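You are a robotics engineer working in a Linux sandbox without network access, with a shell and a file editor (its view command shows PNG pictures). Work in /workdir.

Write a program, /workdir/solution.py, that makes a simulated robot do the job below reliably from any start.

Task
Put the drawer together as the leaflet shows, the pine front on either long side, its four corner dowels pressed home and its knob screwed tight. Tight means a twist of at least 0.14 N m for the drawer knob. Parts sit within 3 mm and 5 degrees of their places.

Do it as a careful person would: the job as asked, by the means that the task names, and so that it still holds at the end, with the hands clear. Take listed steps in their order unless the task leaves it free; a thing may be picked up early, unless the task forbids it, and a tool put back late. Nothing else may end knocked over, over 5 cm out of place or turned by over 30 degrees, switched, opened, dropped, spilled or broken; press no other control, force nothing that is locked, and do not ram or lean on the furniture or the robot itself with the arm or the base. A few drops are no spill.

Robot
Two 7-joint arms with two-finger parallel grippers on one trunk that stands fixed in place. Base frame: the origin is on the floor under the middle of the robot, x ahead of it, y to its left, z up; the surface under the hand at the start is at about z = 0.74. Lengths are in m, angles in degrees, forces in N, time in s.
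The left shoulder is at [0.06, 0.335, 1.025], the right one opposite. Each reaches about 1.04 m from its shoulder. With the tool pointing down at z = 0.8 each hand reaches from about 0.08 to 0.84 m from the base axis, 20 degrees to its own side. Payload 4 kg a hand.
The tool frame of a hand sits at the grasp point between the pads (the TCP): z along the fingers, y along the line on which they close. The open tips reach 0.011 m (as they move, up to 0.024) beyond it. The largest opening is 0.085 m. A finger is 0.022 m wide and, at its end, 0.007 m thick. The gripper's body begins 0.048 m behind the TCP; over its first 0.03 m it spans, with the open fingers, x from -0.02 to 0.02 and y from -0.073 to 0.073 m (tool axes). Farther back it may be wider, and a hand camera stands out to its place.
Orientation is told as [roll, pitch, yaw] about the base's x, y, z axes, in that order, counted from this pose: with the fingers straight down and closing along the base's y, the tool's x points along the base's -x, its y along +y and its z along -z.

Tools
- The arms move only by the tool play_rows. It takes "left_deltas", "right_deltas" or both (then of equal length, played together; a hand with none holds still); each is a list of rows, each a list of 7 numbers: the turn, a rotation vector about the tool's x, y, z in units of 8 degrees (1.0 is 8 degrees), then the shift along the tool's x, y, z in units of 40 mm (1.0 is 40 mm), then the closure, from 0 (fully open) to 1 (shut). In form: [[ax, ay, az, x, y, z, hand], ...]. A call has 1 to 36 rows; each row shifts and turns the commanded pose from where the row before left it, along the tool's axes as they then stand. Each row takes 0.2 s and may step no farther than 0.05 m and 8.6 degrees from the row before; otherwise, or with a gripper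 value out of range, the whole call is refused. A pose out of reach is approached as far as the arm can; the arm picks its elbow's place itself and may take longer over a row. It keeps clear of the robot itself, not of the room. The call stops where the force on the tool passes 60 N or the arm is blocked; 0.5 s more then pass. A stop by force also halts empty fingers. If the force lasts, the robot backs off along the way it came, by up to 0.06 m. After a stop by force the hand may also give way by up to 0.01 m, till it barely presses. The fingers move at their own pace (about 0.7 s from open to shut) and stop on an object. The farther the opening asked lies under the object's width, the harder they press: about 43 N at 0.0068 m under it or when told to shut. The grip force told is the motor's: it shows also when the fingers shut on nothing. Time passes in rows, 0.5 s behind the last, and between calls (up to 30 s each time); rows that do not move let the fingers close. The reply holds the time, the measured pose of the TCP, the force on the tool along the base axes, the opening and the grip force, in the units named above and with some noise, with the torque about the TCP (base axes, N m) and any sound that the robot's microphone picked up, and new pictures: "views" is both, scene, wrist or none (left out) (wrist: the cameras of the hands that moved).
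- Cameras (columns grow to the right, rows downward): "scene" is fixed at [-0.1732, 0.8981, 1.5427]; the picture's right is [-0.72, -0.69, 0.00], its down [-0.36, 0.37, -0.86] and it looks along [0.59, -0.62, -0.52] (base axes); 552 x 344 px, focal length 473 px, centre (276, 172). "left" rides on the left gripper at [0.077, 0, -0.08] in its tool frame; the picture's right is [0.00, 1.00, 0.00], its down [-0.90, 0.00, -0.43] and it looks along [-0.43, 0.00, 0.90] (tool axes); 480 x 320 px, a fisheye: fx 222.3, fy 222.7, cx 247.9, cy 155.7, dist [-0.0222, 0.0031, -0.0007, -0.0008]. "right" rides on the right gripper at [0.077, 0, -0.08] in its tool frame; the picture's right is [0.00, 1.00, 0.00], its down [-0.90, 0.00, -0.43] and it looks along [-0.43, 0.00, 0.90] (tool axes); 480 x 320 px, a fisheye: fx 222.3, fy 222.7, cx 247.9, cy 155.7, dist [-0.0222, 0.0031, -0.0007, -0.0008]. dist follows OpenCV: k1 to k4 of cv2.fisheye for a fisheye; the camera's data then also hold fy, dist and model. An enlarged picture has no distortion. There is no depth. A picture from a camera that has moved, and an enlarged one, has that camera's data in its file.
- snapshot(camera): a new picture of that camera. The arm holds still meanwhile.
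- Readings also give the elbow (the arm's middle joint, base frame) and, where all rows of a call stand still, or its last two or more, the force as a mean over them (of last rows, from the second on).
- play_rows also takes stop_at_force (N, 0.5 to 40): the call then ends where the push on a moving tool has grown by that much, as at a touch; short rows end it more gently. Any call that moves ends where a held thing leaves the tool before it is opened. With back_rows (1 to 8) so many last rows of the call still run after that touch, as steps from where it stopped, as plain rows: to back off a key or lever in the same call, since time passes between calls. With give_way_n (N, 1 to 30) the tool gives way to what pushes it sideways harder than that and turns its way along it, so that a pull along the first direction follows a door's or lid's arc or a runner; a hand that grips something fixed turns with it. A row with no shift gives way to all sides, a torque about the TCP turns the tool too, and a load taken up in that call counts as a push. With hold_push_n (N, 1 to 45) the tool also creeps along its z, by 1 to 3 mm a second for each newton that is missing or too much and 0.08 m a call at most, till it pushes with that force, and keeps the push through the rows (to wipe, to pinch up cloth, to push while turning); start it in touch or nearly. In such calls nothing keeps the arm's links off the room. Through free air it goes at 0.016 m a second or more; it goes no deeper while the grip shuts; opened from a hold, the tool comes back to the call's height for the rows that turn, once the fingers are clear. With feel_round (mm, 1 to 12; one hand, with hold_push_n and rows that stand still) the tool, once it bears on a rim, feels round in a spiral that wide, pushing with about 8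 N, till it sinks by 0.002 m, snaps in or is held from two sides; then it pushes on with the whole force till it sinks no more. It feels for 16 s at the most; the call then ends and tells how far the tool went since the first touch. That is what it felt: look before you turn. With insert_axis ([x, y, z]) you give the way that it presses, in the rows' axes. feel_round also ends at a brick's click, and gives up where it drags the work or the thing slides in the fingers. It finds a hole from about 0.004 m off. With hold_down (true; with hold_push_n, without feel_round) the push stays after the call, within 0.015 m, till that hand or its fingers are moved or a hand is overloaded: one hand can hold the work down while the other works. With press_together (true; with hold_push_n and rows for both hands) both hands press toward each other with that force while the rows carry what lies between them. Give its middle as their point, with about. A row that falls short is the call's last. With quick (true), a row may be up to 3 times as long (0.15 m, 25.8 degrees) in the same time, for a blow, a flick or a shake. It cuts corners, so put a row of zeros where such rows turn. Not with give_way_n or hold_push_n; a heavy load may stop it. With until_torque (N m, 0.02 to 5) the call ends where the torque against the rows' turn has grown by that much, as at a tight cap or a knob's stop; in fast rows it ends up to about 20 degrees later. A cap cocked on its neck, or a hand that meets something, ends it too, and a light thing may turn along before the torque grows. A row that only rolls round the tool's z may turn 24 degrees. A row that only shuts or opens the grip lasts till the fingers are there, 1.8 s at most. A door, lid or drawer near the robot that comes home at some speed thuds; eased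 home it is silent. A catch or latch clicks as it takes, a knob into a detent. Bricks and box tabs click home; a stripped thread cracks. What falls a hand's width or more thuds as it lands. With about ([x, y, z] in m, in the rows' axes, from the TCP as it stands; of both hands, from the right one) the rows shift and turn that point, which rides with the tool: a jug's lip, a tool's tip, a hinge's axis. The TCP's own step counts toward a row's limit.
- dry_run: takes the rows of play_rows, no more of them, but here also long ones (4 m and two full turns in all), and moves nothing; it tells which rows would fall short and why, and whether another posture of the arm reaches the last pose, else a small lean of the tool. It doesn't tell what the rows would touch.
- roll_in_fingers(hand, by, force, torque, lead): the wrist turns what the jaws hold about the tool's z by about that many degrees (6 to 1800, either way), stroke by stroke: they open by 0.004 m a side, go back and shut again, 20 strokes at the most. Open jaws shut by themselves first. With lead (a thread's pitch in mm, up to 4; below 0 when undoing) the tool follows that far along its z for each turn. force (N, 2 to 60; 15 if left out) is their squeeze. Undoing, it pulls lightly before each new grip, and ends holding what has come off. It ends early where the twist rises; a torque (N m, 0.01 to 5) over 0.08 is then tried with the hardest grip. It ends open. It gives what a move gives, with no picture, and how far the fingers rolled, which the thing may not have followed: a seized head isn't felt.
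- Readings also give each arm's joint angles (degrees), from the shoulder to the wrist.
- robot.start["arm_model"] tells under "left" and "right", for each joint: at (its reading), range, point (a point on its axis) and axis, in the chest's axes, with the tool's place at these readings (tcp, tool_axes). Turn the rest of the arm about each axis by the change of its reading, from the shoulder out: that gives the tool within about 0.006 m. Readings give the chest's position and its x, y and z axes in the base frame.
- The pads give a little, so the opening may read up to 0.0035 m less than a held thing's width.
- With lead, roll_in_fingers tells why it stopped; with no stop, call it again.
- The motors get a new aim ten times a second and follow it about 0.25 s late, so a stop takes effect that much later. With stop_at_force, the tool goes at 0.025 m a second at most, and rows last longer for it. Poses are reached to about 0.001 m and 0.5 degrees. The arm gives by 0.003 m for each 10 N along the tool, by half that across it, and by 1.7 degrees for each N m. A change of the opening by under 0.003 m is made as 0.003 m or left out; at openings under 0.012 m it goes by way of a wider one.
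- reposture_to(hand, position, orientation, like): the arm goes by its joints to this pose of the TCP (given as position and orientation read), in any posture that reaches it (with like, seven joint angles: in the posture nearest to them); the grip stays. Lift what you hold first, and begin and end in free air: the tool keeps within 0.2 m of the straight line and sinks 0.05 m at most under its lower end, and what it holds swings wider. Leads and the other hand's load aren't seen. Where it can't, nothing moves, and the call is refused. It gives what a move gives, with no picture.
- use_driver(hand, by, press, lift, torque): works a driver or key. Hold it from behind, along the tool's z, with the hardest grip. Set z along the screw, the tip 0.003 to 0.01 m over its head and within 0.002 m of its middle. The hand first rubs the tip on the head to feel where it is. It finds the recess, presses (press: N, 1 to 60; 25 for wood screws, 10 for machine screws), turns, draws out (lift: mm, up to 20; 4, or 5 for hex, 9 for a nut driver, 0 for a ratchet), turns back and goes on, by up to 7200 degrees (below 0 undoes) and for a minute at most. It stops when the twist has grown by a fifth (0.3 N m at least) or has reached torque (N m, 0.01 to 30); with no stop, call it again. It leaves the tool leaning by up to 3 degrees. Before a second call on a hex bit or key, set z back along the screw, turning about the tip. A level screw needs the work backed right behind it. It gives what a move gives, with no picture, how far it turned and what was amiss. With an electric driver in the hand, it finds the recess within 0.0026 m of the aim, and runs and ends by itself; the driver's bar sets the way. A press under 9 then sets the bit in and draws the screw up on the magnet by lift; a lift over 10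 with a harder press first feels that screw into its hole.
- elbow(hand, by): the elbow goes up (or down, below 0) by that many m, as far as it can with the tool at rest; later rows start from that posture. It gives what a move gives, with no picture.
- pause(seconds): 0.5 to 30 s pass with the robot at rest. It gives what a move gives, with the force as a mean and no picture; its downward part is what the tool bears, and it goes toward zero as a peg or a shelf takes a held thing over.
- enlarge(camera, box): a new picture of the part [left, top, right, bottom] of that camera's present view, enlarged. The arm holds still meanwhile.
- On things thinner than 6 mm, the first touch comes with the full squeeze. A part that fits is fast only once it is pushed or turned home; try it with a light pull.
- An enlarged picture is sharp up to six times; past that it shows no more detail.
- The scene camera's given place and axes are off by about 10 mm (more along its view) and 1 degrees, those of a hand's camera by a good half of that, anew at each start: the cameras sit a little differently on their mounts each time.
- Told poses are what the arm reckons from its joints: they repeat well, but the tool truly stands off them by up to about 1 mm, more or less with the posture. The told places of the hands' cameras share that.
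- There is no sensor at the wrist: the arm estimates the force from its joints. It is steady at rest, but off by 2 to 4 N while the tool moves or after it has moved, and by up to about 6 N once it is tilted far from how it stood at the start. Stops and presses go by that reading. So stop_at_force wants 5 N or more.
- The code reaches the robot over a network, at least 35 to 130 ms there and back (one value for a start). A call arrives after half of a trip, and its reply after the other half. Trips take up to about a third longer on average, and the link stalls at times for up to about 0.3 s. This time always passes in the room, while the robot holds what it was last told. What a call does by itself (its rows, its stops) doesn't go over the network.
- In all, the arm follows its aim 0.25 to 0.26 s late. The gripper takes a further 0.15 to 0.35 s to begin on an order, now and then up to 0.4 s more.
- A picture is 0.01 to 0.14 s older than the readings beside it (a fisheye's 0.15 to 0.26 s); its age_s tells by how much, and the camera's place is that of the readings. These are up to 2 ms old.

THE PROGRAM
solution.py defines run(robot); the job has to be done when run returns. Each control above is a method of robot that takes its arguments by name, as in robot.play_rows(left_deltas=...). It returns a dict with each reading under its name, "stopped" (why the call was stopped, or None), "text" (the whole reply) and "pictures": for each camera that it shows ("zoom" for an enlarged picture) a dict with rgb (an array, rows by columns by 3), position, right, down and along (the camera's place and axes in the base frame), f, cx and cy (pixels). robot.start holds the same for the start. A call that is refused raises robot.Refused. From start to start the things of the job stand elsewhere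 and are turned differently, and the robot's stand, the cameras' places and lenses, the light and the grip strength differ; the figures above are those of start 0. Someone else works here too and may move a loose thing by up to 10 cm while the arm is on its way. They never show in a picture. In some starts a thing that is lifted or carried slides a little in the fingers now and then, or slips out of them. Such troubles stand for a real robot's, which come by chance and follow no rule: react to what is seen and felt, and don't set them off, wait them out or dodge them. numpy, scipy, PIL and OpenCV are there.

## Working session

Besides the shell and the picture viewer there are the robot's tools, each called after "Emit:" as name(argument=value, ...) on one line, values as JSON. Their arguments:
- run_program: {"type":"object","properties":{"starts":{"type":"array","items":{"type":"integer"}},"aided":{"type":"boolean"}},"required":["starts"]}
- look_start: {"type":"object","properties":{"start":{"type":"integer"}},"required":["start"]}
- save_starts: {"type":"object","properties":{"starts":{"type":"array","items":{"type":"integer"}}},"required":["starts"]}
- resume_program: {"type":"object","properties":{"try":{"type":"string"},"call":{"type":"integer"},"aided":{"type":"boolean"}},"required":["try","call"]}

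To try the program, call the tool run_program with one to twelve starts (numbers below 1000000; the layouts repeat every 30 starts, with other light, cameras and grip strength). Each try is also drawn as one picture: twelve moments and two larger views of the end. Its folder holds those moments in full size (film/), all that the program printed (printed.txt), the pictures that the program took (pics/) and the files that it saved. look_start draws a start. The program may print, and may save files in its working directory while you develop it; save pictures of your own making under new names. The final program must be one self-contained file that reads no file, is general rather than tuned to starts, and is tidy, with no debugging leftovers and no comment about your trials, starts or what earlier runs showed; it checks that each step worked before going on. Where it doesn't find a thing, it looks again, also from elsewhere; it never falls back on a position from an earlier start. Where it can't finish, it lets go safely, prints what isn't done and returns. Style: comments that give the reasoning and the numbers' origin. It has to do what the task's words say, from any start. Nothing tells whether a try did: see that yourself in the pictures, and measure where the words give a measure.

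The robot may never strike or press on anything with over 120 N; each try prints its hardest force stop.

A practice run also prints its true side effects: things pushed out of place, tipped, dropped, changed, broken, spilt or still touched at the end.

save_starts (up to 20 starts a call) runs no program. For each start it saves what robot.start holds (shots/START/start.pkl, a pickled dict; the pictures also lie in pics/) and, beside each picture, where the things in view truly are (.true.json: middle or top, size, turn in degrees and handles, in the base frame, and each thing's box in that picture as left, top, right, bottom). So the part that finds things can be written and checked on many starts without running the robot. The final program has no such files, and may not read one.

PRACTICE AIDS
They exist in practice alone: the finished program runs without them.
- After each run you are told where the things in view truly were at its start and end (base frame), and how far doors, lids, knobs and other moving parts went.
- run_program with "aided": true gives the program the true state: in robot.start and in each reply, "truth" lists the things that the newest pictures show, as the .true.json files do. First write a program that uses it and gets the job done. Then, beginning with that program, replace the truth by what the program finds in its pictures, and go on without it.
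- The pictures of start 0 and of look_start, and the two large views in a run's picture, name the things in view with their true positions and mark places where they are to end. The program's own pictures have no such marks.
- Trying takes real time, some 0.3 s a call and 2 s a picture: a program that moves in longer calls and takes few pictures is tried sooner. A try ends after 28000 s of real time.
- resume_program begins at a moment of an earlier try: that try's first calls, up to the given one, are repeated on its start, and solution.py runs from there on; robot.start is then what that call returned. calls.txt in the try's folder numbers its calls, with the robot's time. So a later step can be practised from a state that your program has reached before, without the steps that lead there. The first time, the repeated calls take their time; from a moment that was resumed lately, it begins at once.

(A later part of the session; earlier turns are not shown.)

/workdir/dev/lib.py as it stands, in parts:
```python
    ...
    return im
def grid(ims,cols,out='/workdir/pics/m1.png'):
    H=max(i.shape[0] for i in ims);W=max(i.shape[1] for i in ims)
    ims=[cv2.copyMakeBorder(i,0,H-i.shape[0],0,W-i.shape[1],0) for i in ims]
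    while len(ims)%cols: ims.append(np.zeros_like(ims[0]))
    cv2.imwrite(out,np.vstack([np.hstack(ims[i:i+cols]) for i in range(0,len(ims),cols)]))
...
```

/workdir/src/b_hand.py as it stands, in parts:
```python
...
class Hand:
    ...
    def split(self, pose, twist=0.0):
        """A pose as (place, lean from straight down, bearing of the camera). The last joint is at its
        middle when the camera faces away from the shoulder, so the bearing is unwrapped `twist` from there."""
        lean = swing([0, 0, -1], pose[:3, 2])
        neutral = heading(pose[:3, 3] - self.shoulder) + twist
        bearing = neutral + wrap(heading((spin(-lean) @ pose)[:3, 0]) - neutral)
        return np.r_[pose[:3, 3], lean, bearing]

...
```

Emit:
run_program(starts=[242,246,247,253,255,256,265,267,241,244,249,260])

```text
start 242: the program ran to its end; ended at 1402 s after 693 calls; force stops 0; side effects: none; picture: runs/050_start242/film.png
truly, at the start (base frame, m): drawer side middle [0.75, 0.275, 0.782], turned -90.0 degrees; drawer side middle [0.75, 0.227, 0.782], turned 90.0 degrees; drawer back middle [0.67, -0.28, 0.782], turned 0.0 degrees; pine drawer front middle [0.67, -0.35, 0.779], turned 0.0 degrees; long divider middle [0.67, -0.2, 0.78], turned 0.0 degrees; long divider middle [0.67, -0.238, 0.78], turned 0.0 degrees; short divider middle [0.585, 0.275, 0.78], turned -90.0 degrees; short divider middle [0.585, 0.237, 0.78], turned -90.0 degrees; short divider middle [0.585, 0.199, 0.78], turned -90.0 degrees; short divider middle [0.585, 0.161, 0.78], turned -90.0 degrees; pencil trough middle [0.725, -0.011, 0.764], turned -89.0 degrees; drawer knob middle [0.545, 0.12, 0.767], turned -90.0 degrees; drawer bottom middle [0.615,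 -0.04, 0.764], turned -90.0 degrees; drawer board middle [0.67, -0.04, 0.756], turned -90.0 degrees
truly, at the end (base frame, m): drawer side middle [0.615, 0.069, 0.788], turned -90.0 degrees; drawer side middle [0.616, -0.149, 0.788], turned 90.0 degrees; drawer back middle [0.679, -0.04, 0.788], turned 90.0 degrees; pine drawer front middle [0.546, -0.04, 0.788], turned -90.0 degrees; long divider middle [0.645, -0.041, 0.786], turned 90.0 degrees; long divider middle [0.585, -0.041, 0.786], turned 90.0 degrees; short divider middle [0.615, 0.036, 0.786], turned -90.0 degrees; short divider middle [0.615, -0.014, 0.786], turned -90.0 degrees; short divider middle [0.616, -0.066, 0.786], turned -90.0 degrees; short divider middle [0.616, -0.116, 0.786], turned -90.0 degrees; pencil trough middle [0.615, -0.041, 0.801], turned -90.0 degrees; drawer knob middle [0.533, -0.04, 0.788], turned -90.0 degrees; walnut dowel middle [0.551, 0.069, 0.792], turned -141.0 degrees; walnut dowel middle [0.679, 0.069, 0.792], turned -103.0 degrees; walnut dowel middle [0.551, -0.149, 0.792], turned -146.0 degrees; walnut dowel middle [0.679, -0.149, 0.792], turned -102.0 degrees
Trying again: the left hand was stopped: stopped in row 2 (left hand): the held thing left the tool; the commanded pose is now the measured one.
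Trying again: the right hand was stopped: stopped in row 7 (right hand): the held thing left the tool; the commanded pose is now the measured one.
Trying again: the left hand was stopped: stopped in row 2 (left hand): the held thing left the tool; the commanded pose is now the measured one.
The drawer is assembled.

start 246: the program ran to its end; ended at 1326 s after 665 calls; force stops 0; side effects: none; picture: runs/050_start246/film.png
truly, at the start (base frame, m): drawer side middle [0.75, 0.325, 0.782], turned -90.0 degrees; drawer side middle [0.75, 0.277, 0.782], turned 90.0 degrees; drawer back middle [0.67, -0.23, 0.782], turned 0.0 degrees; pine drawer front middle [0.67, -0.3, 0.779], turned 0.0 degrees; long divider middle [0.67, -0.15, 0.78], turned 0.0 degrees; long divider middle [0.67, -0.188, 0.78], turned 0.0 degrees; short divider middle [0.585, 0.325, 0.78], turned -90.0 degrees; short divider middle [0.585, 0.287, 0.78], turned -90.0 degrees; short divider middle [0.585, 0.249, 0.78], turned -90.0 degrees; short divider middle [0.585, 0.211, 0.78], turned -90.0 degrees; pencil trough middle [0.796, 0.04, 0.764], turned 93.0 degrees; drawer knob middle [0.545, 0.17, 0.767], turned -90.0 degrees; drawer bottom middle [0.615, 0.01, 0.764], turned -90.0 degrees; drawer board middle [0.67, 0.01, 0.756], turned -90.0 degrees
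truly, at the end (base frame, m): drawer side middle [0.614, 0.119, 0.788], turned -90.0 degrees; drawer side middle [0.615, -0.1, 0.788], turned 90.0 degrees; drawer back middle [0.679, 0.01, 0.788], turned 90.0 degrees; pine drawer front middle [0.545, 0.009, 0.788], turned -90.0 degrees; long divider middle [0.645, 0.01, 0.786], turned 90.0 degrees; long divider middle [0.585, 0.009, 0.786], turned 90.0 degrees; short divider middle [0.614, 0.086, 0.786], turned -90.0 degrees; short divider middle [0.614, 0.036, 0.786], turned -90.0 degrees; short divider middle [0.615, -0.016, 0.786], turned -90.0 degrees; short divider middle [0.615, -0.066, 0.786], turned -90.0 degrees; pencil trough middle [0.615, 0.009, 0.801], turned 90.0 degrees; drawer knob middle [0.533, 0.009, 0.788], turned -90.0 degrees; walnut dowel middle [0.55, 0.118, 0.792], turned -112.0 degrees; walnut dowel middle [0.678, 0.119, 0.792], turned -130.0 degrees; walnut dowel middle [0.551, -0.1, 0.792], turned -55.0 degrees; walnut dowel middle [0.679, -0.099, 0.792], turned -115.0 degrees
Trying again: the left hand was stopped: stopped in row 1 (left hand): the held thing left the tool; the commanded pose is now the measured one.
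The drawer is assembled.

start 247: the program ran to its end; ended at 1209 s after 628 calls; force stops 0; side effects: none; picture: runs/050_start247/film.png
truly, at the start (base frame, m): drawer side middle [0.7, 0.275, 0.782], turned -90.0 degrees; drawer side middle [0.7, 0.227, 0.782], turned 90.0 degrees; drawer back middle [0.62, -0.28, 0.782], turned 0.0 degrees; pine drawer front middle [0.62, -0.35, 0.779], turned 0.0 degrees; long divider middle [0.62, -0.2, 0.78], turned 0.0 degrees; long divider middle [0.62, -0.238, 0.78], turned 0.0 degrees; short divider middle [0.535, 0.275, 0.78], turned -90.0 degrees; short divider middle [0.535, 0.237, 0.78], turned -90.0 degrees; short divider middle [0.535, 0.199, 0.78], turned -90.0 degrees; short divider middle [0.535, 0.161, 0.78], turned -90.0 degrees; pencil trough middle [0.705, -0.031, 0.764], turned 76.0 degrees; drawer knob middle [0.549, 0.113, 0.767], turned 63.0 degrees; drawer bottom middle [0.565, -0.04, 0.764], turned -90.0 degrees; drawer board middle [0.62, -0.04, 0.756], turned -90.0 degrees
truly, at the end (base frame, m): drawer side middle [0.564, 0.069, 0.788], turned -90.0 degrees; drawer side middle [0.566, -0.149, 0.788], turned 90.0 degrees; drawer back middle [0.629, -0.039, 0.788], turned 90.0 degrees; pine drawer front middle [0.495, -0.041, 0.788], turned -90.0 degrees; long divider middle [0.595, -0.04, 0.786], turned 90.0 degrees; long divider middle [0.535, -0.041, 0.786], turned 91.0 degrees; short divider middle [0.565, 0.036, 0.786], turned -89.0 degrees; short divider middle [0.565, -0.014, 0.786], turned -89.0 degrees; short divider middle [0.566, -0.066, 0.786], turned -89.0 degrees; short divider middle [0.566, -0.116, 0.786], turned -89.0 degrees; pencil trough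 middle [0.566, -0.039, 0.801], turned 90.0 degrees; drawer knob middle [0.483, -0.041, 0.788], turned -90.0 degrees; walnut dowel middle [0.5, 0.068, 0.792], turned -97.0 degrees; walnut dowel middle [0.628, 0.069, 0.792], turned -76.0 degrees; walnut dowel middle [0.502, -0.15, 0.792], turned 145.0 degrees; walnut dowel middle [0.63, -0.149, 0.792], turned -168.0 degrees
The drawer is assembled.

start 253: the program ran to its end; ended at 1304 s after 648 calls; force stops 0; side effects: none; picture: runs/050_start253/film.png
truly, at the start (base frame, m): drawer side middle [0.75, 0.425, 0.782], turned -90.0 degrees; drawer side middle [0.75, 0.377, 0.782], turned 90.0 degrees; drawer back middle [0.67, -0.13, 0.782], turned 0.0 degrees; pine drawer front middle [0.67, -0.2, 0.779], turned 0.0 degrees; long divider middle [0.67, -0.05, 0.78], turned 0.0 degrees; long divider middle [0.67, -0.088, 0.78], turned 0.0 degrees; short divider middle [0.585, 0.425, 0.78], turned -90.0 degrees; short divider middle [0.585, 0.387, 0.78], turned -90.0 degrees; short divider middle [0.585, 0.349, 0.78], turned -90.0 degrees; short divider middle [0.585, 0.311, 0.78], turned -90.0 degrees; pencil trough middle [0.805, 0.198, 0.764], turned -87.0 degrees; drawer knob middle [0.545, 0.27, 0.767], turned -90.0 degrees; drawer bottom middle [0.615, 0.11, 0.764], turned -90.0 degrees; drawer board middle [0.67, 0.11, 0.756], turned -90.0 degrees
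truly, at the end (base frame, m): drawer side middle [0.614, 0.218, 0.788], turned -90.0 degrees; drawer side middle [0.615, 0.0, 0.788], turned 90.0 degrees; drawer back middle [0.679, 0.11, 0.788], turned 90.0 degrees; pine drawer front middle [0.545, 0.109, 0.788], turned -90.0 degrees; long divider middle [0.645, 0.109, 0.786], turned -90.0 degrees; long divider middle [0.585, 0.109, 0.786], turned 90.0 degrees; short divider middle [0.614, 0.185, 0.786], turned -90.0 degrees; short divider middle [0.614, 0.135, 0.786], turned -90.0 degrees; short divider middle [0.615, 0.083, 0.786], turned -90.0 degrees; short divider middle [0.615, 0.033, 0.786], turned -90.0 degrees; pencil trough middle [0.615, 0.111, 0.801], turned 90.0 degrees; drawer knob middle [0.532, 0.109, 0.788], turned 90.0 degrees; walnut dowel middle [0.55, 0.218, 0.792], turned -36.0 degrees; walnut dowel middle [0.678, 0.218, 0.792], turned -48.0 degrees; walnut dowel middle [0.551, 0.0, 0.792], turned -145.0 degrees; walnut dowel middle [0.679, 0.0, 0.792], turned -120.0 degrees
Trying again: the trough had to be moved for a better grip.
Trying again: the knob has come off.
The drawer is assembled.

start 255: the program ran to its end; ended at 1357 s after 642 calls; force stops 0; side effects: none; picture: runs/050_start255/film.png
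truly, at the start (base frame, m): drawer side middle [0.75, 0.225, 0.782], turned -90.0 degrees; drawer side middle [0.75, 0.177, 0.782], turned 90.0 degrees; drawer back middle [0.67, -0.33, 0.782], turned 0.0 degrees; pine drawer front middle [0.67, -0.4, 0.779], turned 0.0 degrees; long divider middle [0.67, -0.25, 0.78], turned 0.0 degrees; long divider middle [0.67, -0.288, 0.78], turned 0.0 degrees; short divider middle [0.585, 0.225, 0.78], turned -90.0 degrees; short divider middle [0.585, 0.187, 0.78], turned -90.0 degrees; short divider middle [0.585, 0.149, 0.78], turned -90.0 degrees; short divider middle [0.585, 0.111, 0.78], turned -90.0 degrees; pencil trough middle [0.791, -0.044, 0.764], turned 96.0 degrees; drawer knob middle [0.545, 0.07, 0.767], turned -90.0 degrees; walnut dowel middle [0.715, 0.122, 0.78], turned -90.0 degrees; drawer bottom middle [0.615, -0.09, 0.764], turned -90.0 degrees; drawer board middle [0.67, -0.09, 0.756], turned -90.0 degrees
truly, at the end (base frame, m): drawer side middle [0.616, 0.02, 0.788], turned -90.0 degrees; drawer side middle [0.616, -0.198, 0.788], turned 90.0 degrees; drawer back middle [0.68, -0.089, 0.788], turned 90.0 degrees; pine drawer front middle [0.546, -0.089, 0.788], turned -90.0 degrees; long divider middle [0.646, -0.09, 0.786], turned 90.0 degrees; long divider middle [0.586, -0.09, 0.786], turned 90.0 degrees; short divider middle [0.616, -0.013, 0.786], turned -90.0 degrees; short divider middle [0.616, -0.063, 0.786], turned -90.0 degrees; short divider middle [0.616, -0.115, 0.786], turned -90.0 degrees; short divider middle [0.616, -0.165, 0.786], turned -90.0 degrees; pencil trough middle [0.616, -0.089, 0.801], turned -90.0 degrees; drawer knob middle [0.533, -0.089, 0.788], turned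 -90.0 degrees; walnut dowel middle [0.552, 0.02, 0.792], turned -173.0 degrees; walnut dowel middle [0.68, 0.02, 0.792], turned -101.0 degrees; walnut dowel middle [0.552, -0.198, 0.792], turned -169.0 degrees; walnut dowel middle [0.68, -0.198, 0.792], turned -81.0 degrees
The drawer is assembled.

start 256: the program ran to its end; ended at 1246 s after 628 calls; force stops 0; side effects: none; picture: runs/050_start256/film.png
truly, at the start (base frame, m): drawer side middle [0.75, 0.425, 0.782], turned -90.0 degrees; drawer side middle [0.75, 0.377, 0.782], turned 90.0 degrees; drawer back middle [0.67, -0.13, 0.782], turned 0.0 degrees; pine drawer front middle [0.67, -0.2, 0.779], turned 0.0 degrees; long divider middle [0.67, -0.05, 0.78], turned 0.0 degrees; long divider middle [0.67, -0.088, 0.78], turned 0.0 degrees; short divider middle [0.585, 0.425, 0.78], turned -90.0 degrees; short divider middle [0.585, 0.387, 0.78], turned -90.0 degrees; short divider middle [0.585, 0.349, 0.78], turned -90.0 degrees; short divider middle [0.585, 0.311, 0.78], turned -90.0 degrees; pencil trough middle [0.787, 0.069, 0.764], turned 96.0 degrees; drawer knob middle [0.582, 0.272, 0.767], turned -127.0 degrees; walnut dowel middle [0.715, 0.284, 0.78], turned -90.0 degrees; drawer bottom middle [0.615, 0.11, 0.764], turned -90.0 degrees; drawer board middle [0.67, 0.11, 0.756], turned -90.0 degrees
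truly, at the end (base frame, m): drawer side middle [0.614, 0.219, 0.788], turned -90.0 degrees; drawer side middle [0.616, 0.001, 0.788], turned 90.0 degrees; drawer back middle [0.679, 0.111, 0.788], turned 90.0 degrees; pine drawer front middle [0.545, 0.109, 0.788], turned -90.0 degrees; long divider middle [0.645, 0.11, 0.786], turned -89.0 degrees; long divider middle [0.585, 0.11, 0.786], turned 91.0 degrees; short divider middle [0.614, 0.186, 0.786], turned -89.0 degrees; short divider middle [0.615, 0.136, 0.786], turned -89.0 degrees; short divider middle [0.615, 0.084, 0.786], turned -89.0 degrees; short divider middle [0.616, 0.034, 0.786], turned -89.0 degrees; pencil trough middle [0.615, 0.112, 0.801], turned 91.0 degrees; drawer knob middle [0.533, 0.109, 0.788], turned 90.0 degrees; walnut dowel middle [0.55, 0.219, 0.792], turned -123.0 degrees; walnut dowel middle [0.678, 0.22, 0.792], turned -152.0 degrees; walnut dowel middle [0.552, 0.001, 0.792], turned -125.0 degrees; walnut dowel middle [0.68, 0.002, 0.792], turned -126.0 degrees
The drawer is assembled.

start 265: the program ran to its end; ended at 1536 s after 767 calls; force stops 0; side effects: none; picture: runs/050_start265/film.png
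truly, at the start (base frame, m): drawer side middle [0.7, 0.425, 0.782], turned -90.0 degrees; drawer side middle [0.7, 0.377, 0.782], turned 90.0 degrees; drawer back middle [0.62, -0.13, 0.782], turned 0.0 degrees; pine drawer front middle [0.62, -0.2, 0.779], turned 0.0 degrees; long divider middle [0.62, -0.05, 0.78], turned 0.0 degrees; long divider middle [0.62, -0.088, 0.78], turned 0.0 degrees; short divider middle [0.535, 0.425, 0.78], turned -90.0 degrees; short divider middle [0.535, 0.387, 0.78], turned -90.0 degrees; short divider middle [0.535, 0.349, 0.78], turned -90.0 degrees; short divider middle [0.535, 0.311, 0.78], turned -90.0 degrees; pencil trough middle [0.715, 0.11, 0.764], turned -90.0 degrees; drawer knob middle [0.523, 0.253, 0.767], turned 173.0 degrees; walnut dowel middle [0.665, 0.322, 0.78], turned -90.0 degrees; walnut dowel middle [0.715, 0.322, 0.78], turned -90.0 degrees; walnut dowel middle [0.665, 0.284, 0.78], turned -90.0 degrees; drawer bottom middle [0.565, 0.11, 0.764], turned -90.0 degrees
truly, at the end (base frame, m): drawer side middle [0.564, 0.219, 0.788], turned -90.0 degrees; drawer side middle [0.565, 0.001, 0.788], turned 90.0 degrees; drawer back middle [0.628, 0.11, 0.788], turned 90.0 degrees; pine drawer front middle [0.495, 0.11, 0.788], turned -90.0 degrees; long divider middle [0.594, 0.11, 0.786], turned -90.0 degrees; long divider middle [0.535, 0.11, 0.786], turned 90.0 degrees; short divider middle [0.564, 0.186, 0.786], turned -90.0 degrees; short divider middle [0.564, 0.136, 0.786], turned -90.0 degrees; short divider middle [0.564, 0.084, 0.786], turned -90.0 degrees; short divider middle [0.565, 0.034, 0.786], turned -90.0 degrees; pencil trough middle [0.564, 0.11, 0.801], turned -90.0 degrees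; drawer knob middle [0.482, 0.11, 0.788], turned 90.0 degrees; walnut dowel middle [0.5, 0.219, 0.792], turned -93.0 degrees; walnut dowel middle [0.628, 0.219, 0.792], turned 173.0 degrees; walnut dowel middle [0.501, 0.001, 0.792], turned -41.0 degrees; walnut dowel middle [0.629, 0.001, 0.792], turned 169.0 degrees
Trying again: the right arm cannot get there.
Trying again: the left hand was stopped: stopped in row 4 (left hand): the held thing left the tool; the commanded pose is now the measured one.
The drawer is assembled.

start 267: the program ran to its end; ended at 1292 s after 627 calls; force stops 0; side effects: none; picture: runs/050_start267/film.png
truly, at the start (base frame, m): drawer side middle [0.75, 0.325, 0.782], turned -90.0 degrees; drawer side middle [0.75, 0.277, 0.782], turned 90.0 degrees; drawer back middle [0.512, -0.001, 0.779], turned 95.0 degrees; pine drawer front middle [0.67, -0.3, 0.779], turned 0.0 degrees; long divider middle [0.67, -0.15, 0.78], turned 0.0 degrees; long divider middle [0.67, -0.188, 0.78], turned 0.0 degrees; short divider middle [0.585, 0.325, 0.78], turned -90.0 degrees; short divider middle [0.585, 0.287, 0.78], turned -90.0 degrees; short divider middle [0.585, 0.249, 0.78], turned -90.0 degrees; short divider middle [0.585, 0.211, 0.78], turned -90.0 degrees; pencil trough middle [0.765, 0.01, 0.764], turned -90.0 degrees; drawer knob middle [0.545, 0.17, 0.767], turned -90.0 degrees; drawer bottom middle [0.615, 0.01, 0.764], turned -90.0 degrees; drawer board middle [0.67, 0.01, 0.756], turned -90.0 degrees
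truly, at the end (base frame, m): drawer side middle [0.614, 0.119, 0.788], turned -90.0 degrees; drawer side middle [0.616, -0.099, 0.788], turned 90.0 degrees; drawer back middle [0.679, 0.01, 0.788], turned 90.0 degrees; pine drawer front middle [0.545, 0.009, 0.788], turned -90.0 degrees; long divider middle [0.645, 0.01, 0.786], turned 91.0 degrees; long divider middle [0.585, 0.009, 0.786], turned 91.0 degrees; short divider middle [0.614, 0.086, 0.786], turned -89.0 degrees; short divider middle [0.615, 0.036, 0.786], turned -89.0 degrees; short divider middle [0.615, -0.016, 0.786], turned -89.0 degrees; short divider middle [0.616, -0.066, 0.786], turned -89.0 degrees; pencil trough middle [0.615, 0.01, 0.801], turned -89.0 degrees; drawer knob middle [0.532, 0.009, 0.788], turned -90.0 degrees; walnut dowel middle [0.55, 0.118, 0.792], turned -131.0 degrees; walnut dowel middle [0.678, 0.119, 0.792], turned -135.0 degrees; walnut dowel middle [0.551, -0.1, 0.792], turned -173.0 degrees; walnut dowel middle [0.679, -0.099, 0.792], turned -101.0 degrees
The drawer is assembled.

start 241: the program ran to its end; ended at 1318 s after 659 calls; force stops 0; side effects: none; picture: runs/050_start241/film.png
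truly, at the start (base frame, m): drawer side middle [0.75, 0.375, 0.782], turned -90.0 degrees; drawer side middle [0.75, 0.327, 0.782], turned 90.0 degrees; drawer back middle [0.67, -0.18, 0.782], turned 0.0 degrees; pine drawer front middle [0.67, -0.25, 0.779], turned 0.0 degrees; long divider middle [0.67, -0.1, 0.78], turned 0.0 degrees; long divider middle [0.67, -0.138, 0.78], turned 0.0 degrees; short divider middle [0.585, 0.375, 0.78], turned -90.0 degrees; short divider middle [0.585, 0.337, 0.78], turned -90.0 degrees; short divider middle [0.585, 0.299, 0.78], turned -90.0 degrees; short divider middle [0.585, 0.261, 0.78], turned -90.0 degrees; pencil trough middle [0.757, 0.038, 0.764], turned 88.0 degrees; drawer knob middle [0.589, 0.229, 0.767], turned 77.0 degrees; drawer bottom middle [0.615, 0.06, 0.764], turned -90.0 degrees
truly, at the end (base frame, m): drawer side middle [0.614, 0.169, 0.788], turned -90.0 degrees; drawer side middle [0.616, -0.049, 0.788], turned 90.0 degrees; drawer back middle [0.679, 0.06, 0.788], turned 91.0 degrees; pine drawer front middle [0.545, 0.059, 0.788], turned -90.0 degrees; long divider middle [0.645, 0.06, 0.786], turned 91.0 degrees; long divider middle [0.585, 0.059, 0.786], turned 91.0 degrees; short divider middle [0.614, 0.136, 0.786], turned -89.0 degrees; short divider middle [0.615, 0.086, 0.786], turned -89.0 degrees; short divider middle [0.615, 0.034, 0.786], turned -89.0 degrees; short divider middle [0.616, -0.016, 0.786], turned -90.0 degrees; pencil trough middle [0.615, 0.06, 0.801], turned -89.0 degrees; drawer knob middle [0.533, 0.059, 0.788], turned -90.0 degrees; walnut dowel middle [0.55, 0.168, 0.792], turned -126.0 degrees; walnut dowel middle [0.678, 0.169, 0.792], turned -132.0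 degrees; walnut dowel middle [0.552, -0.05, 0.792], turned 173.0 degrees; walnut dowel middle [0.68, -0.049, 0.792], turned -101.0 degrees
The drawer is assembled.

start 244: the program ran to its end; ended at 1437 s after 728 calls; force stops 0; side effects: none; picture: runs/050_start244/film.png
truly, at the start (base frame, m): drawer side middle [0.7, 0.375, 0.782], turned -90.0 degrees; drawer side middle [0.7, 0.327, 0.782], turned 90.0 degrees; drawer back middle [0.62, -0.18, 0.782], turned 0.0 degrees; pine drawer front middle [0.62, -0.25, 0.779], turned 0.0 degrees; long divider middle [0.62, -0.1, 0.78], turned 0.0 degrees; long divider middle [0.62, -0.138, 0.78], turned 0.0 degrees; short divider middle [0.535, 0.375, 0.78], turned -90.0 degrees; short divider middle [0.535, 0.337, 0.78], turned -90.0 degrees; short divider middle [0.535, 0.299, 0.78], turned -90.0 degrees; short divider middle [0.535, 0.261, 0.78], turned -90.0 degrees; pencil trough middle [0.715, 0.06, 0.764], turned -90.0 degrees; drawer knob middle [0.53, 0.22, 0.767], turned 130.0 degrees; walnut dowel middle [0.665, 0.272, 0.78], turned -90.0 degrees; walnut dowel middle [0.715, 0.272, 0.78], turned -90.0 degrees; walnut dowel middle [0.665, 0.234, 0.78], turned -90.0 degrees; walnut dowel middle [0.715, 0.234, 0.78], turned -90.0 degrees
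truly, at the end (base frame, m): drawer side middle [0.565, 0.169, 0.788], turned -90.0 degrees; drawer side middle [0.566, -0.048, 0.788], turned 90.0 degrees; drawer back middle [0.63, 0.061, 0.788], turned 90.0 degrees; pine drawer front middle [0.496, 0.06, 0.788], turned -90.0 degrees; long divider middle [0.595, 0.06, 0.786], turned 90.0 degrees; long divider middle [0.536, 0.06, 0.786], turned 90.0 degrees; short divider middle [0.565, 0.137, 0.786], turned -90.0 degrees; short divider middle [0.566, 0.087, 0.786], turned -90.0 degrees; short divider middle [0.566, 0.035, 0.786], turned -90.0 degrees; short divider middle [0.566, -0.015, 0.786], turned -90.0 degrees; pencil trough middle [0.566, 0.061, 0.801], turned -89.0 degrees; drawer knob middle [0.483, 0.06, 0.788], turned 90.0 degrees; walnut dowel middle [0.501, 0.169, 0.792], turned -124.0 degrees; walnut dowel middle [0.629, 0.17, 0.792], turned -127.0 degrees; walnut dowel middle [0.502, -0.049, 0.792], turned -173.0 degrees; walnut dowel middle [0.63, -0.048, 0.792], turned -147.0 degrees
Trying again: the left hand was stopped: stopped in row 5 (left hand): the held thing left the tool; the commanded pose is now the measured one.
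The drawer is assembled.

start 249: the program ran to its end; ended at 1296 s after 638 calls; force stops 0; side effects: none; picture: runs/050_start249/film.png
truly, at the start (base frame, m): drawer side middle [0.7, 0.325, 0.782], turned -90.0 degrees; drawer side middle [0.7, 0.277, 0.782], turned 90.0 degrees; drawer back middle [0.62, -0.23, 0.782], turned 0.0 degrees; pine drawer front middle [0.62, -0.3, 0.779], turned 0.0 degrees; long divider middle [0.62, -0.15, 0.78], turned 0.0 degrees; long divider middle [0.62, -0.188, 0.78], turned 0.0 degrees; short divider middle [0.535, 0.325, 0.78], turned -90.0 degrees; short divider middle [0.535, 0.287, 0.78], turned -90.0 degrees; short divider middle [0.535, 0.249, 0.78], turned -90.0 degrees; short divider middle [0.535, 0.211, 0.78], turned -90.0 degrees; pencil trough middle [0.715, 0.01, 0.764], turned -90.0 degrees; drawer knob middle [0.51, 0.157, 0.767], turned 65.0 degrees; walnut dowel middle [0.665, 0.222, 0.78], turned -90.0 degrees; walnut dowel middle [0.715, 0.222, 0.78], turned -90.0 degrees; walnut dowel middle [0.665, 0.184, 0.78], turned -90.0 degrees; walnut dowel middle [0.715, 0.184, 0.78], turned -90.0 degrees
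truly, at the end (base frame, m): drawer side middle [0.565, 0.119, 0.788], turned -90.0 degrees; drawer side middle [0.565, -0.099, 0.788], turned 90.0 degrees; drawer back middle [0.629, 0.01, 0.788], turned 90.0 degrees; pine drawer front middle [0.495, 0.009, 0.788], turned -90.0 degrees; long divider middle [0.595, 0.009, 0.786], turned 90.0 degrees; long divider middle [0.535, 0.009, 0.786], turned 90.0 degrees; short divider middle [0.565, 0.086, 0.786], turned -90.0 degrees; short divider middle [0.565, 0.036, 0.786], turned -90.0 degrees; short divider middle [0.565, -0.016, 0.786], turned -90.0 degrees; short divider middle [0.565, -0.066, 0.786], turned -90.0 degrees; pencil trough middle [0.565, 0.01, 0.801], turned -90.0 degrees; drawer knob middle [0.482, 0.009, 0.788], turned -90.0 degrees; walnut dowel middle [0.501, 0.119, 0.792], turned 134.0 degrees; walnut dowel middle [0.629, 0.119, 0.792], turned -125.0 degrees; walnut dowel middle [0.501, -0.099, 0.792], turned -102.0 degrees; walnut dowel middle [0.629, -0.099, 0.792], turned -100.0 degrees
The drawer is assembled.

start 260: the program ran to its end; ended at 1490 s after 720 calls; force stops 0; side effects: none; picture: runs/050_start260/film.png
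truly, at the start (base frame, m): drawer side middle [0.75, 0.325, 0.782], turned -90.0 degrees; drawer side middle [0.75, 0.277, 0.782], turned 90.0 degrees; drawer back middle [0.67, -0.23, 0.782], turned 0.0 degrees; pine drawer front middle [0.67, -0.3, 0.779], turned 0.0 degrees; long divider middle [0.67, -0.15, 0.78], turned 0.0 degrees; long divider middle [0.67, -0.188, 0.78], turned 0.0 degrees; short divider middle [0.585, 0.325, 0.78], turned -90.0 degrees; short divider middle [0.585, 0.287, 0.78], turned -90.0 degrees; short divider middle [0.585, 0.249, 0.78], turned -90.0 degrees; short divider middle [0.585, 0.211, 0.78], turned -90.0 degrees; pencil trough middle [0.765, 0.01, 0.764], turned -90.0 degrees; drawer knob middle [0.545, 0.17, 0.767], turned -90.0 degrees; drawer bottom middle [0.615, 0.01, 0.764], turned -90.0 degrees; drawer board middle [0.67, 0.01, 0.756], turned -90.0 degrees
truly, at the end (base frame, m): drawer side middle [0.614, 0.119, 0.788], turned -90.0 degrees; drawer side middle [0.616, -0.1, 0.788], turned 90.0 degrees; drawer back middle [0.679, 0.01, 0.788], turned 90.0 degrees; pine drawer front middle [0.545, 0.009, 0.788], turned -90.0 degrees; long divider middle [0.645, 0.009, 0.786], turned 90.0 degrees; long divider middle [0.585, 0.009, 0.786], turned 90.0 degrees; short divider middle [0.614, 0.085, 0.786], turned -90.0 degrees; short divider middle [0.615, 0.035, 0.786], turned -90.0 degrees; short divider middle [0.615, -0.017, 0.786], turned -90.0 degrees; short divider middle [0.616, -0.067, 0.786], turned -90.0 degrees; pencil trough middle [0.615, 0.01, 0.801], turned -89.0 degrees; drawer knob middle [0.533, 0.009, 0.788], turned -90.0 degrees; walnut dowel middle [0.55, 0.118, 0.792], turned -116.0 degrees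; walnut dowel middle [0.678, 0.119, 0.792], turned -131.0 degrees; walnut dowel middle [0.552, -0.1, 0.792], turned 175.0 degrees; walnut dowel middle [0.68, -0.099, 0.792], turned -146.0 degrees
Trying again: the right hand was stopped: stopped in row 5 (right hand): the held thing left the tool; the commanded pose is now the measured one.
Trying again: the left hand was stopped: stopped in row 7 (left hand): the held thing left the tool; the commanded pose is now the measured one.
Trying again: the fingers did not get the dowel 4.
Trying again: the fingers did not get the dowel 4.
Trying again: the dowel 4 had to be shoved to where it can be taken.
The drawer is assembled.
```

View /workdir/runs/050_start253/film.png

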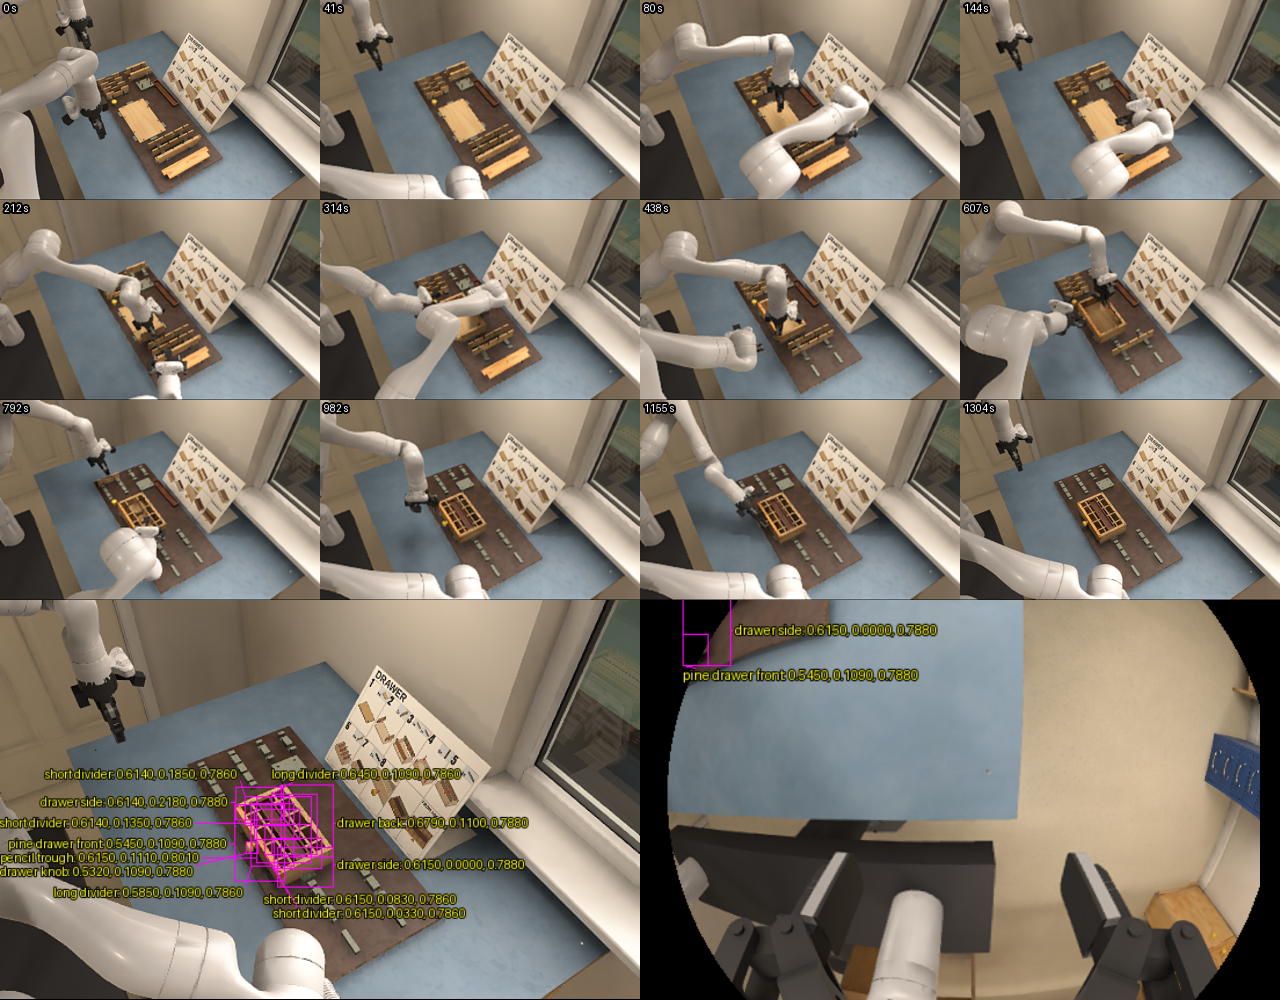

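View /workdir/runs/050_start260/film.png

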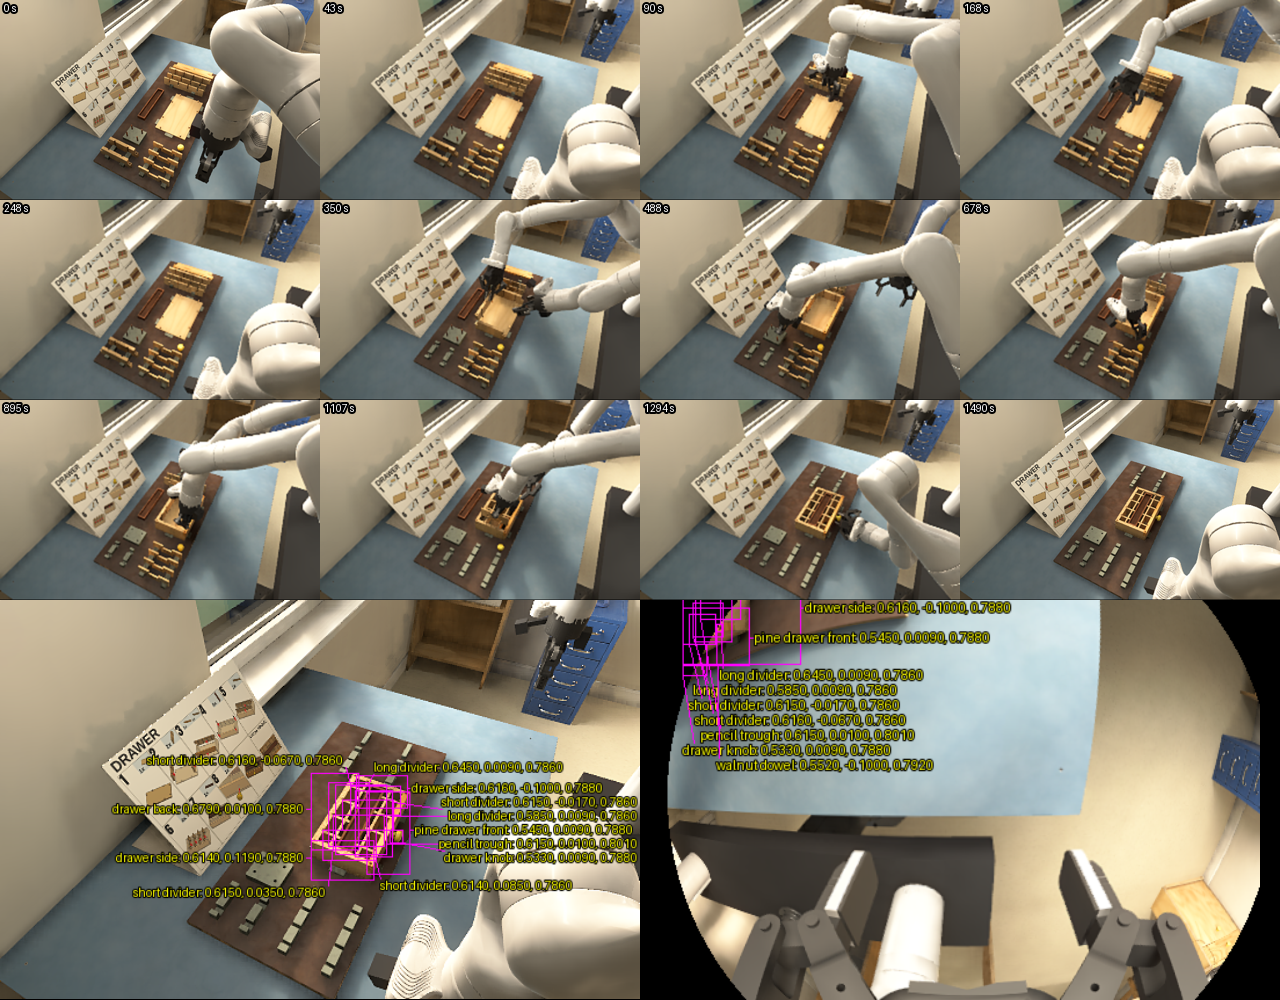

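```bash
cd /workdir && ls runs/050_start253; tail -60 runs/050_start253/calls.txt | cut -c1-220; grep -n "def screw" -A75 solution.py | head -150
```

```text
calls.txt
film
film.png
pics
printed.txt
solution.py
589 1113.0 s play_rows
590 1116.8 s play_rows
591 1121.3 s play_rows
592 1124.9 s play_rows
593 1129.0 s play_rows
594 1132.8 s play_rows
595 1136.6 s play_rows
596 1140.3 s play_rows
597 1143.9 s play_rows
598 1147.5 s play_rows
599 1151.2 s play_rows
600 1155.0 s play_rows
601 1158.9 s play_rows
602 1162.7 s play_rows
603 1166.4 s play_rows
604 1170.0 s play_rows
605 1173.8 s play_rows
606 1177.4 s play_rows
607 1181.2 s play_rows
608 1184.9 s play_rows
609 1188.3 s play_rows
610 1191.9 s play_rows
611 1195.8 s play_rows
612 1199.4 s play_rows
613 1203.3 s play_rows
614 1207.1 s play_rows
615 1210.9 s play_rows
616 1214.7 s play_rows
617 1218.5 s play_rows
618 1222.7 s play_rows
619 1226.6 s play_rows
620 1230.8 s play_rows
621 1234.7 s play_rows
622 1238.8 s play_rows
623 1242.8 s play_rows
624 1245.3 s play_rows
625 1248.8 s play_rows
626 1252.4 s play_rows
627 1254.0 s play_rows
628 1257.4 s play_rows
629 1261.1 s play_rows
630 1262.7 s play_rows
631 1266.0 s play_rows
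632 1268.1 s play_rows
633 1269.5 s play_rows
634 1274.6 s play_rows
635 1274.7 s enlarge
636 1274.7 s enlarge
637 1278.2 s play_rows
638 1278.3 s enlarge
639 1281.6 s play_rows
640 1284.2 s play_rows
641 1284.3 s enlarge
642 1288.6 s play_rows
643 1292.0 s play_rows
644 1292.0 s enlarge
645 1295.3 s play_rows
646 1295.4 s enlarge
647 1302.6 s play_rows
648 1304.3 s play_rows
1977:    def screw(self, hand, part):
1978-        """Turns the knob by swinging the hand round the stud: 48 mm over the table, the hand cannot lie along it."""
1979-        self.things()
1980-        start, axis, gap = hand.aim, -self.seat(part)[:3, 2], max(0.0, self.height(part))
1981-        ground = self.ground(part, *[wall for wall in self.parts if wall.shape is FRONT])       # a swing keeps its distance from the front
1982-        del self.loads[hand]
1983-        self.park(self.other(hand))
1984-
1985-        def swung(angle, advance):
1986-            return shift(*advance * axis) @ about(carry(start, RIM_IN_HAND), spin(axis * angle)) @ start
1987-
1988-        def limit(sign):
1989-            poses = np.array([swung(sign * angle, gap) for angle in range(4, 45, 4)])
1990-            return sign * 4 * np.cumprod((strain(hand, poses) < 7) & (ground.gap(poses, hull_at(0.035).points) > 0)).sum()
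1991-
1992-        def sweep(a, b, width):
1993-            """Sets the jaws and swings. The hand keeps a little ahead of the thread, and more so till that has caught."""
1994-            advance = min(turned / 360 * PITCH, gap) + (1.0 if turned < 100 else 0.4) * MM
1995-            self.check(hand, hand.go(hand.aim, *[swung(angle, advance) for angle in np.linspace(a, b, abs(b - a) // 8 + 2)[1:]], width=width * MM))
1996-            if width < 26 and not hand.squeezes:
1997-                raise Mishap("the knob is not between the fingers")
1998-
1999-        low, high, turned, twists = limit(-1), limit(1), 0, [0] * 4
2000-        if high - low < 30:
2001-            hand.failures.append(start)
2002-            raise Mishap("there is no room to turn the knob")
2003-        sweep(0, high, 23.5)
2004-        sweep(high, 0, 33)
2005-        # A swing off the stud's axis would drag the drawer about, so the hand centres itself on the freed knob.
2006-        self.confirm(part, [self.look(hand, corners_of(part, 0.012))])
2007-        if part.lost:
2008-            raise Mishap("the knob has come off")
2009-        start = shift(*carry(part.pose, RIM) - carry(start, RIM_IN_HAND)) @ start
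2010-        sweep(0, low, 33)
2011-        while turned < gap / PITCH * 360:
2012-            sweep(low, high, 23.5)
2013-            sweep(high, low, 33)
2014-            turned += high - low
2015-        # The pads slip at 0.01 N m for each newton of squeeze, which spares the thread: 20 mm makes some 35 N.
2016-        while np.mean(twists[-4:]) < TIGHT and len(twists) < 20:
2017-            sweep(low, high, 20 if len(twists) < 12 else 0)
2018-            # The reading jumps by 0.15 N m with each move, so the twist is what goes when the fingers open, as a mean of four.
2019-            moment, force = hand.moment, hand.force
2020-            hand.jaws(0.033)
2021-            twists.append((hand.moment - moment + np.cross(hand.pose[:3, 3] - carry(hand.pose, RIM_IN_HAND), hand.force - force)) @ axis)
2022-            sweep(high, low, 33)
2023-        sweep(low, 0, 33)
2024-        self.check(hand, hand.go(shift(*-0.02 * axis) @ hand.aim, step=0.012, rest=2))
2025-        self.watch(hand, part)
2026-        proud = self.inspect(part)
2027-        if proud > 1.5 * MM or np.mean(twists[-4:]) < TIGHT:
2028-            part.jammed = proud > max(gap - 0.7 * MM, 3.5 * MM)       # the thread has not caught
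2029-            raise Mishap("the knob is not tight")
2030-
2031-    # ---- the whole
2032-
2033-    def install(self, part):
2034-        if part.jammed or not self.entered(part):
2035-            part.jammed = False
2036-            choice = self.fetch(part)
2037-            hand = choice.hand
2038-            self.put_in(part, choice)
2039-            if part.shape is not KNOB:
2040-                self.let_go(hand, choice.width + 2 * choice.spares[-1])
2041-        elif part.shape is KNOB:
2042-            choice = cheapest(choice for hand in self.hands for choice in rank(hand, KNOB, [lying(part, self.ground(part), 45)], allowed=fit_for_work(KNOB)))
2043-            if not choice:
2044-                raise Mishap("there is no room to grip the knob")
2045-            hand = choice.hand
2046-            self.reach_for(part, choice)
2047-        else:
2048-            hand, goal = self.presser(part.middle + [0, 0, 0.05])
2049-            self.travel(hand, goal, 0.04)
2050-            self.watch(hand, part)
2051-        if part.shape is KNOB:
2052-            self.screw(hand, part)
```

```bash
cd /workdir && grep -n "^TIGHT" solution.py; awk '$2>940 && $2<1115' runs/050_start253/calls.txt | tr '\n' ';' | cut -c1-3500; echo; ls runs/050_start253/pics | grep png | tail -50 | tr '\n' ' '; sed -n 2052,2141p solution.py
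```

```text
1659:TIGHT = 0.22          # N m: the 0.14 asked for, and the scatter of the readings
526 942.8 s play_rows;527 946.4 s elbow;528 946.5 s enlarge;529 946.5 s enlarge;530 948.2 s play_rows;531 948.3 s enlarge;532 948.4 s enlarge;533 950.1 s play_rows;534 951.3 s play_rows;535 952.5 s play_rows;536 953.6 s play_rows;537 955.4 s play_rows;538 955.5 s enlarge;539 955.5 s enlarge;540 961.0 s play_rows;541 962.4 s play_rows;542 967.5 s play_rows;543 969.4 s play_rows;544 972.1 s play_rows;545 972.2 s enlarge;546 973.8 s play_rows;547 981.9 s play_rows;548 981.9 s enlarge;549 985.0 s play_rows;550 985.0 s enlarge;551 989.1 s play_rows;552 991.5 s elbow;553 991.6 s enlarge;554 993.6 s play_rows;555 993.7 s enlarge;556 1006.3 s play_rows;557 1006.4 s enlarge;558 1018.1 s play_rows;559 1018.2 s enlarge;560 1019.4 s play_rows;561 1020.6 s play_rows;562 1022.8 s play_rows;563 1024.1 s play_rows;564 1025.8 s play_rows;565 1027.8 s play_rows;566 1030.3 s play_rows;567 1030.4 s enlarge;568 1032.5 s play_rows;569 1036.3 s play_rows;570 1040.2 s play_rows;571 1044.0 s play_rows;572 1047.8 s play_rows;573 1051.7 s play_rows;574 1055.5 s play_rows;575 1059.3 s play_rows;576 1063.0 s play_rows;577 1066.8 s play_rows;578 1071.2 s play_rows;579 1074.9 s play_rows;580 1078.5 s play_rows;581 1082.4 s play_rows;582 1086.2 s play_rows;583 1090.0 s play_rows;584 1094.0 s play_rows;585 1097.9 s play_rows;586 1101.5 s play_rows;587 1105.4 s play_rows;588 1109.2 s play_rows;589 1113.0 s play_rows;

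457_zoom.png 466_zoom.png 467_zoom.png 469_zoom.png 477_zoom.png 478_zoom.png 482_zoom.png 483_zoom.png 491_zoom.png 492_zoom.png 495_zoom.png 503_zoom.png 504_zoom.png 509_zoom.png 510_zoom.png 516_zoom.png 517_zoom.png 519_zoom.png 534_zoom.png 536_zoom.png 538_zoom.png 540_zoom.png 542_zoom.png 553_zoom.png 554_zoom.png 557_zoom.png 558_zoom.png 563_zoom.png 564_zoom.png 566_zoom.png 580_zoom.png 581_zoom.png 583_zoom.png 584_zoom.png 590_zoom.png 591_zoom.png 597_zoom.png 601_zoom.png 603_zoom.png 606_zoom.png 608_zoom.png 610_zoom.png 612_zoom.png 620_zoom.png 692_zoom.png 693_zoom.png 695_zoom.png 699_zoom.png 702_zoom.png 704_zoom.png             self.screw(hand, part)
        else:
            self.push_home(part)
        part.pose, part.seated = self.seat(part), True

    def set_down(self, hand, goal):
        """Lowers what the hand holds at `goal` until it touches, and lets go."""
        self.travel(hand, up(0.012) @ goal)
        room = self.ground().gap(hand.aim, hull_at(hand.width + 0.012).points)[0]
        hand.go(up(-min(0.018, room - MM)) @ hand.aim, step=0.003, stop_at_force=6)
        part = self.loads[hand][0]
        self.let_go(hand, hand.width + 0.012)
        part.lost = True

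    def put_aside(self, hand):
        """Sets what the hand holds on the free table, at the attitude that it has."""
        self.things()
        part, held = self.loads[hand]
        poses = np.array([shift(*self.free_spot(y)) @ turn("z", yaw) @ shift(*-part.middle) @ hand.aim for y in (-120, 0, 120) for yaw in range(0, 360, 20)])
        poses[:, 2, 3] += 3 * MM - self.ground().gap(poses, np.r_[carry(held, part.shape.points), hull_at(hand.width + 0.012).points])
        self.set_down(hand, poses[(strain(hand, poses) + 20 * poses[:, 2, 3] + hand.shunned(poses)).argmin()])

    def free_hands(self):
        """Whatever a hand still holds is put aside, or else let go where it is; then the hands rise."""
        self.things()
        for hand in self.hands:
            hand.aim = hand.pose
            if hand in self.loads and hand.holds:
                try:
                    part = self.loads[hand][0]
                    if part.shape is not KNOB or not self.entered(part):
                        self.check(hand, hand.go(shift(*0.02 * self.seat(part)[:3, 2]) @ hand.aim, step=0.01))
                        self.put_aside(hand)
                except Mishap:
                    if hand.holds:
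                        hand.go(up(-0.08) @ hand.aim, step=0.005, stop_at_force=6)
                    self.things()
            if hand in self.loads:
                self.loads.pop(hand)[0].lost = True
            if hand.squeezes:
                hand.jaws(hand.width + 0.01)
            if hand.aim[2, 3] < self.bottom.middle[2] + 0.12:
                hand.withdraw(0.06)

    def recover(self, part):
        """Finds out where things lie now: round where the part was, then farther and farther away."""
        self.free_hands()
        self.survey(np.r_[part.middle[:2], self.bottom.middle[2]], 0.11 if isinstance(part.shape, Turned) else 0.15)
        regions = [(self.board.pose @ place(x, y, 0))[:3, 3] for x in (-170, 70) for y in range(-440, 441, 220)]
        for centre in sorted(regions, key=lambda centre: norm(centre - part.middle)):
            if any(other.lost for other in self.parts):
                self.survey(centre, 0.17)
        if part.lost:
            part.fumbles = []

    def assemble(self):
        attempts = dict.fromkeys(self.parts, 0)
        while not all(part.seated for part in self.parts):
            part = next(part for part in self.parts if not part.seated)
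            attempts[part] += 1
            if attempts[part] > 14:
                return
            try:
                if part.lost:
                    raise Mishap(f"the {part.name} has not been found")
                self.install(part)
                if all(other.seated for other in self.parts):
                    self.survey(self.bottom.middle, 0.14)
            except Mishap as mishap:
                print(f"Trying again: {mishap}.")
                try:
                    self.recover(part)
                    attempts[part] += 3 * part.lost
                except Mishap as further:
                    print(f"While looking again: {further}.")


def run(robot):
    job = Job(robot)
    try:
        job.prepare()
        job.assemble()
        job.free_hands()
        for hand in job.hands:
            job.park(hand)
    except Mishap as mishap:
        print(f"Stopped: {mishap}.")
    missing = [part.name for part in job.parts if not part.seated]
    print("Not done: " + ", ".join(missing) + "." if missing else "The drawer is assembled.")
```

```bash
cd /workdir && python3 - <<'E'
import glob,re,cv2,numpy as np
calls=[l.split() for l in open('runs/050_start253/calls.txt') if l.strip() and l.split()[0].isdigit()]
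en=[c for c in calls if c[-1] in('enlarge',)]
pics=sorted(glob.glob('runs/050_start253/pics/*_zoom.png'))
print(len(en),len(pics))
sel=[(c,p) for c,p in zip(en[::-1],pics[::-1]) if int(c[0])>=538][::-1]
tiles=[]
for c,p in sel[:12]:
    im=cv2.imread(p); s=400/max(im.shape[:2]); im=cv2.resize(im,None,fx=s,fy=s)
    t=np.zeros((400,400,3),np.uint8); t[:im.shape[0],:im.shape[1]]=im
    cv2.putText(t,f"call {c[0]} {c[1]}s",(5,20),0,0.6,(0,255,255),2); tiles.append(t)
while len(tiles)%4: tiles.append(np.zeros((400,400,3),np.uint8))
cv2.imwrite('pics/m1.png',np.vstack([np.hstack(tiles[i:i+4]) for i in range(0,len(tiles),4)]))
E
```

```text
171 171
```

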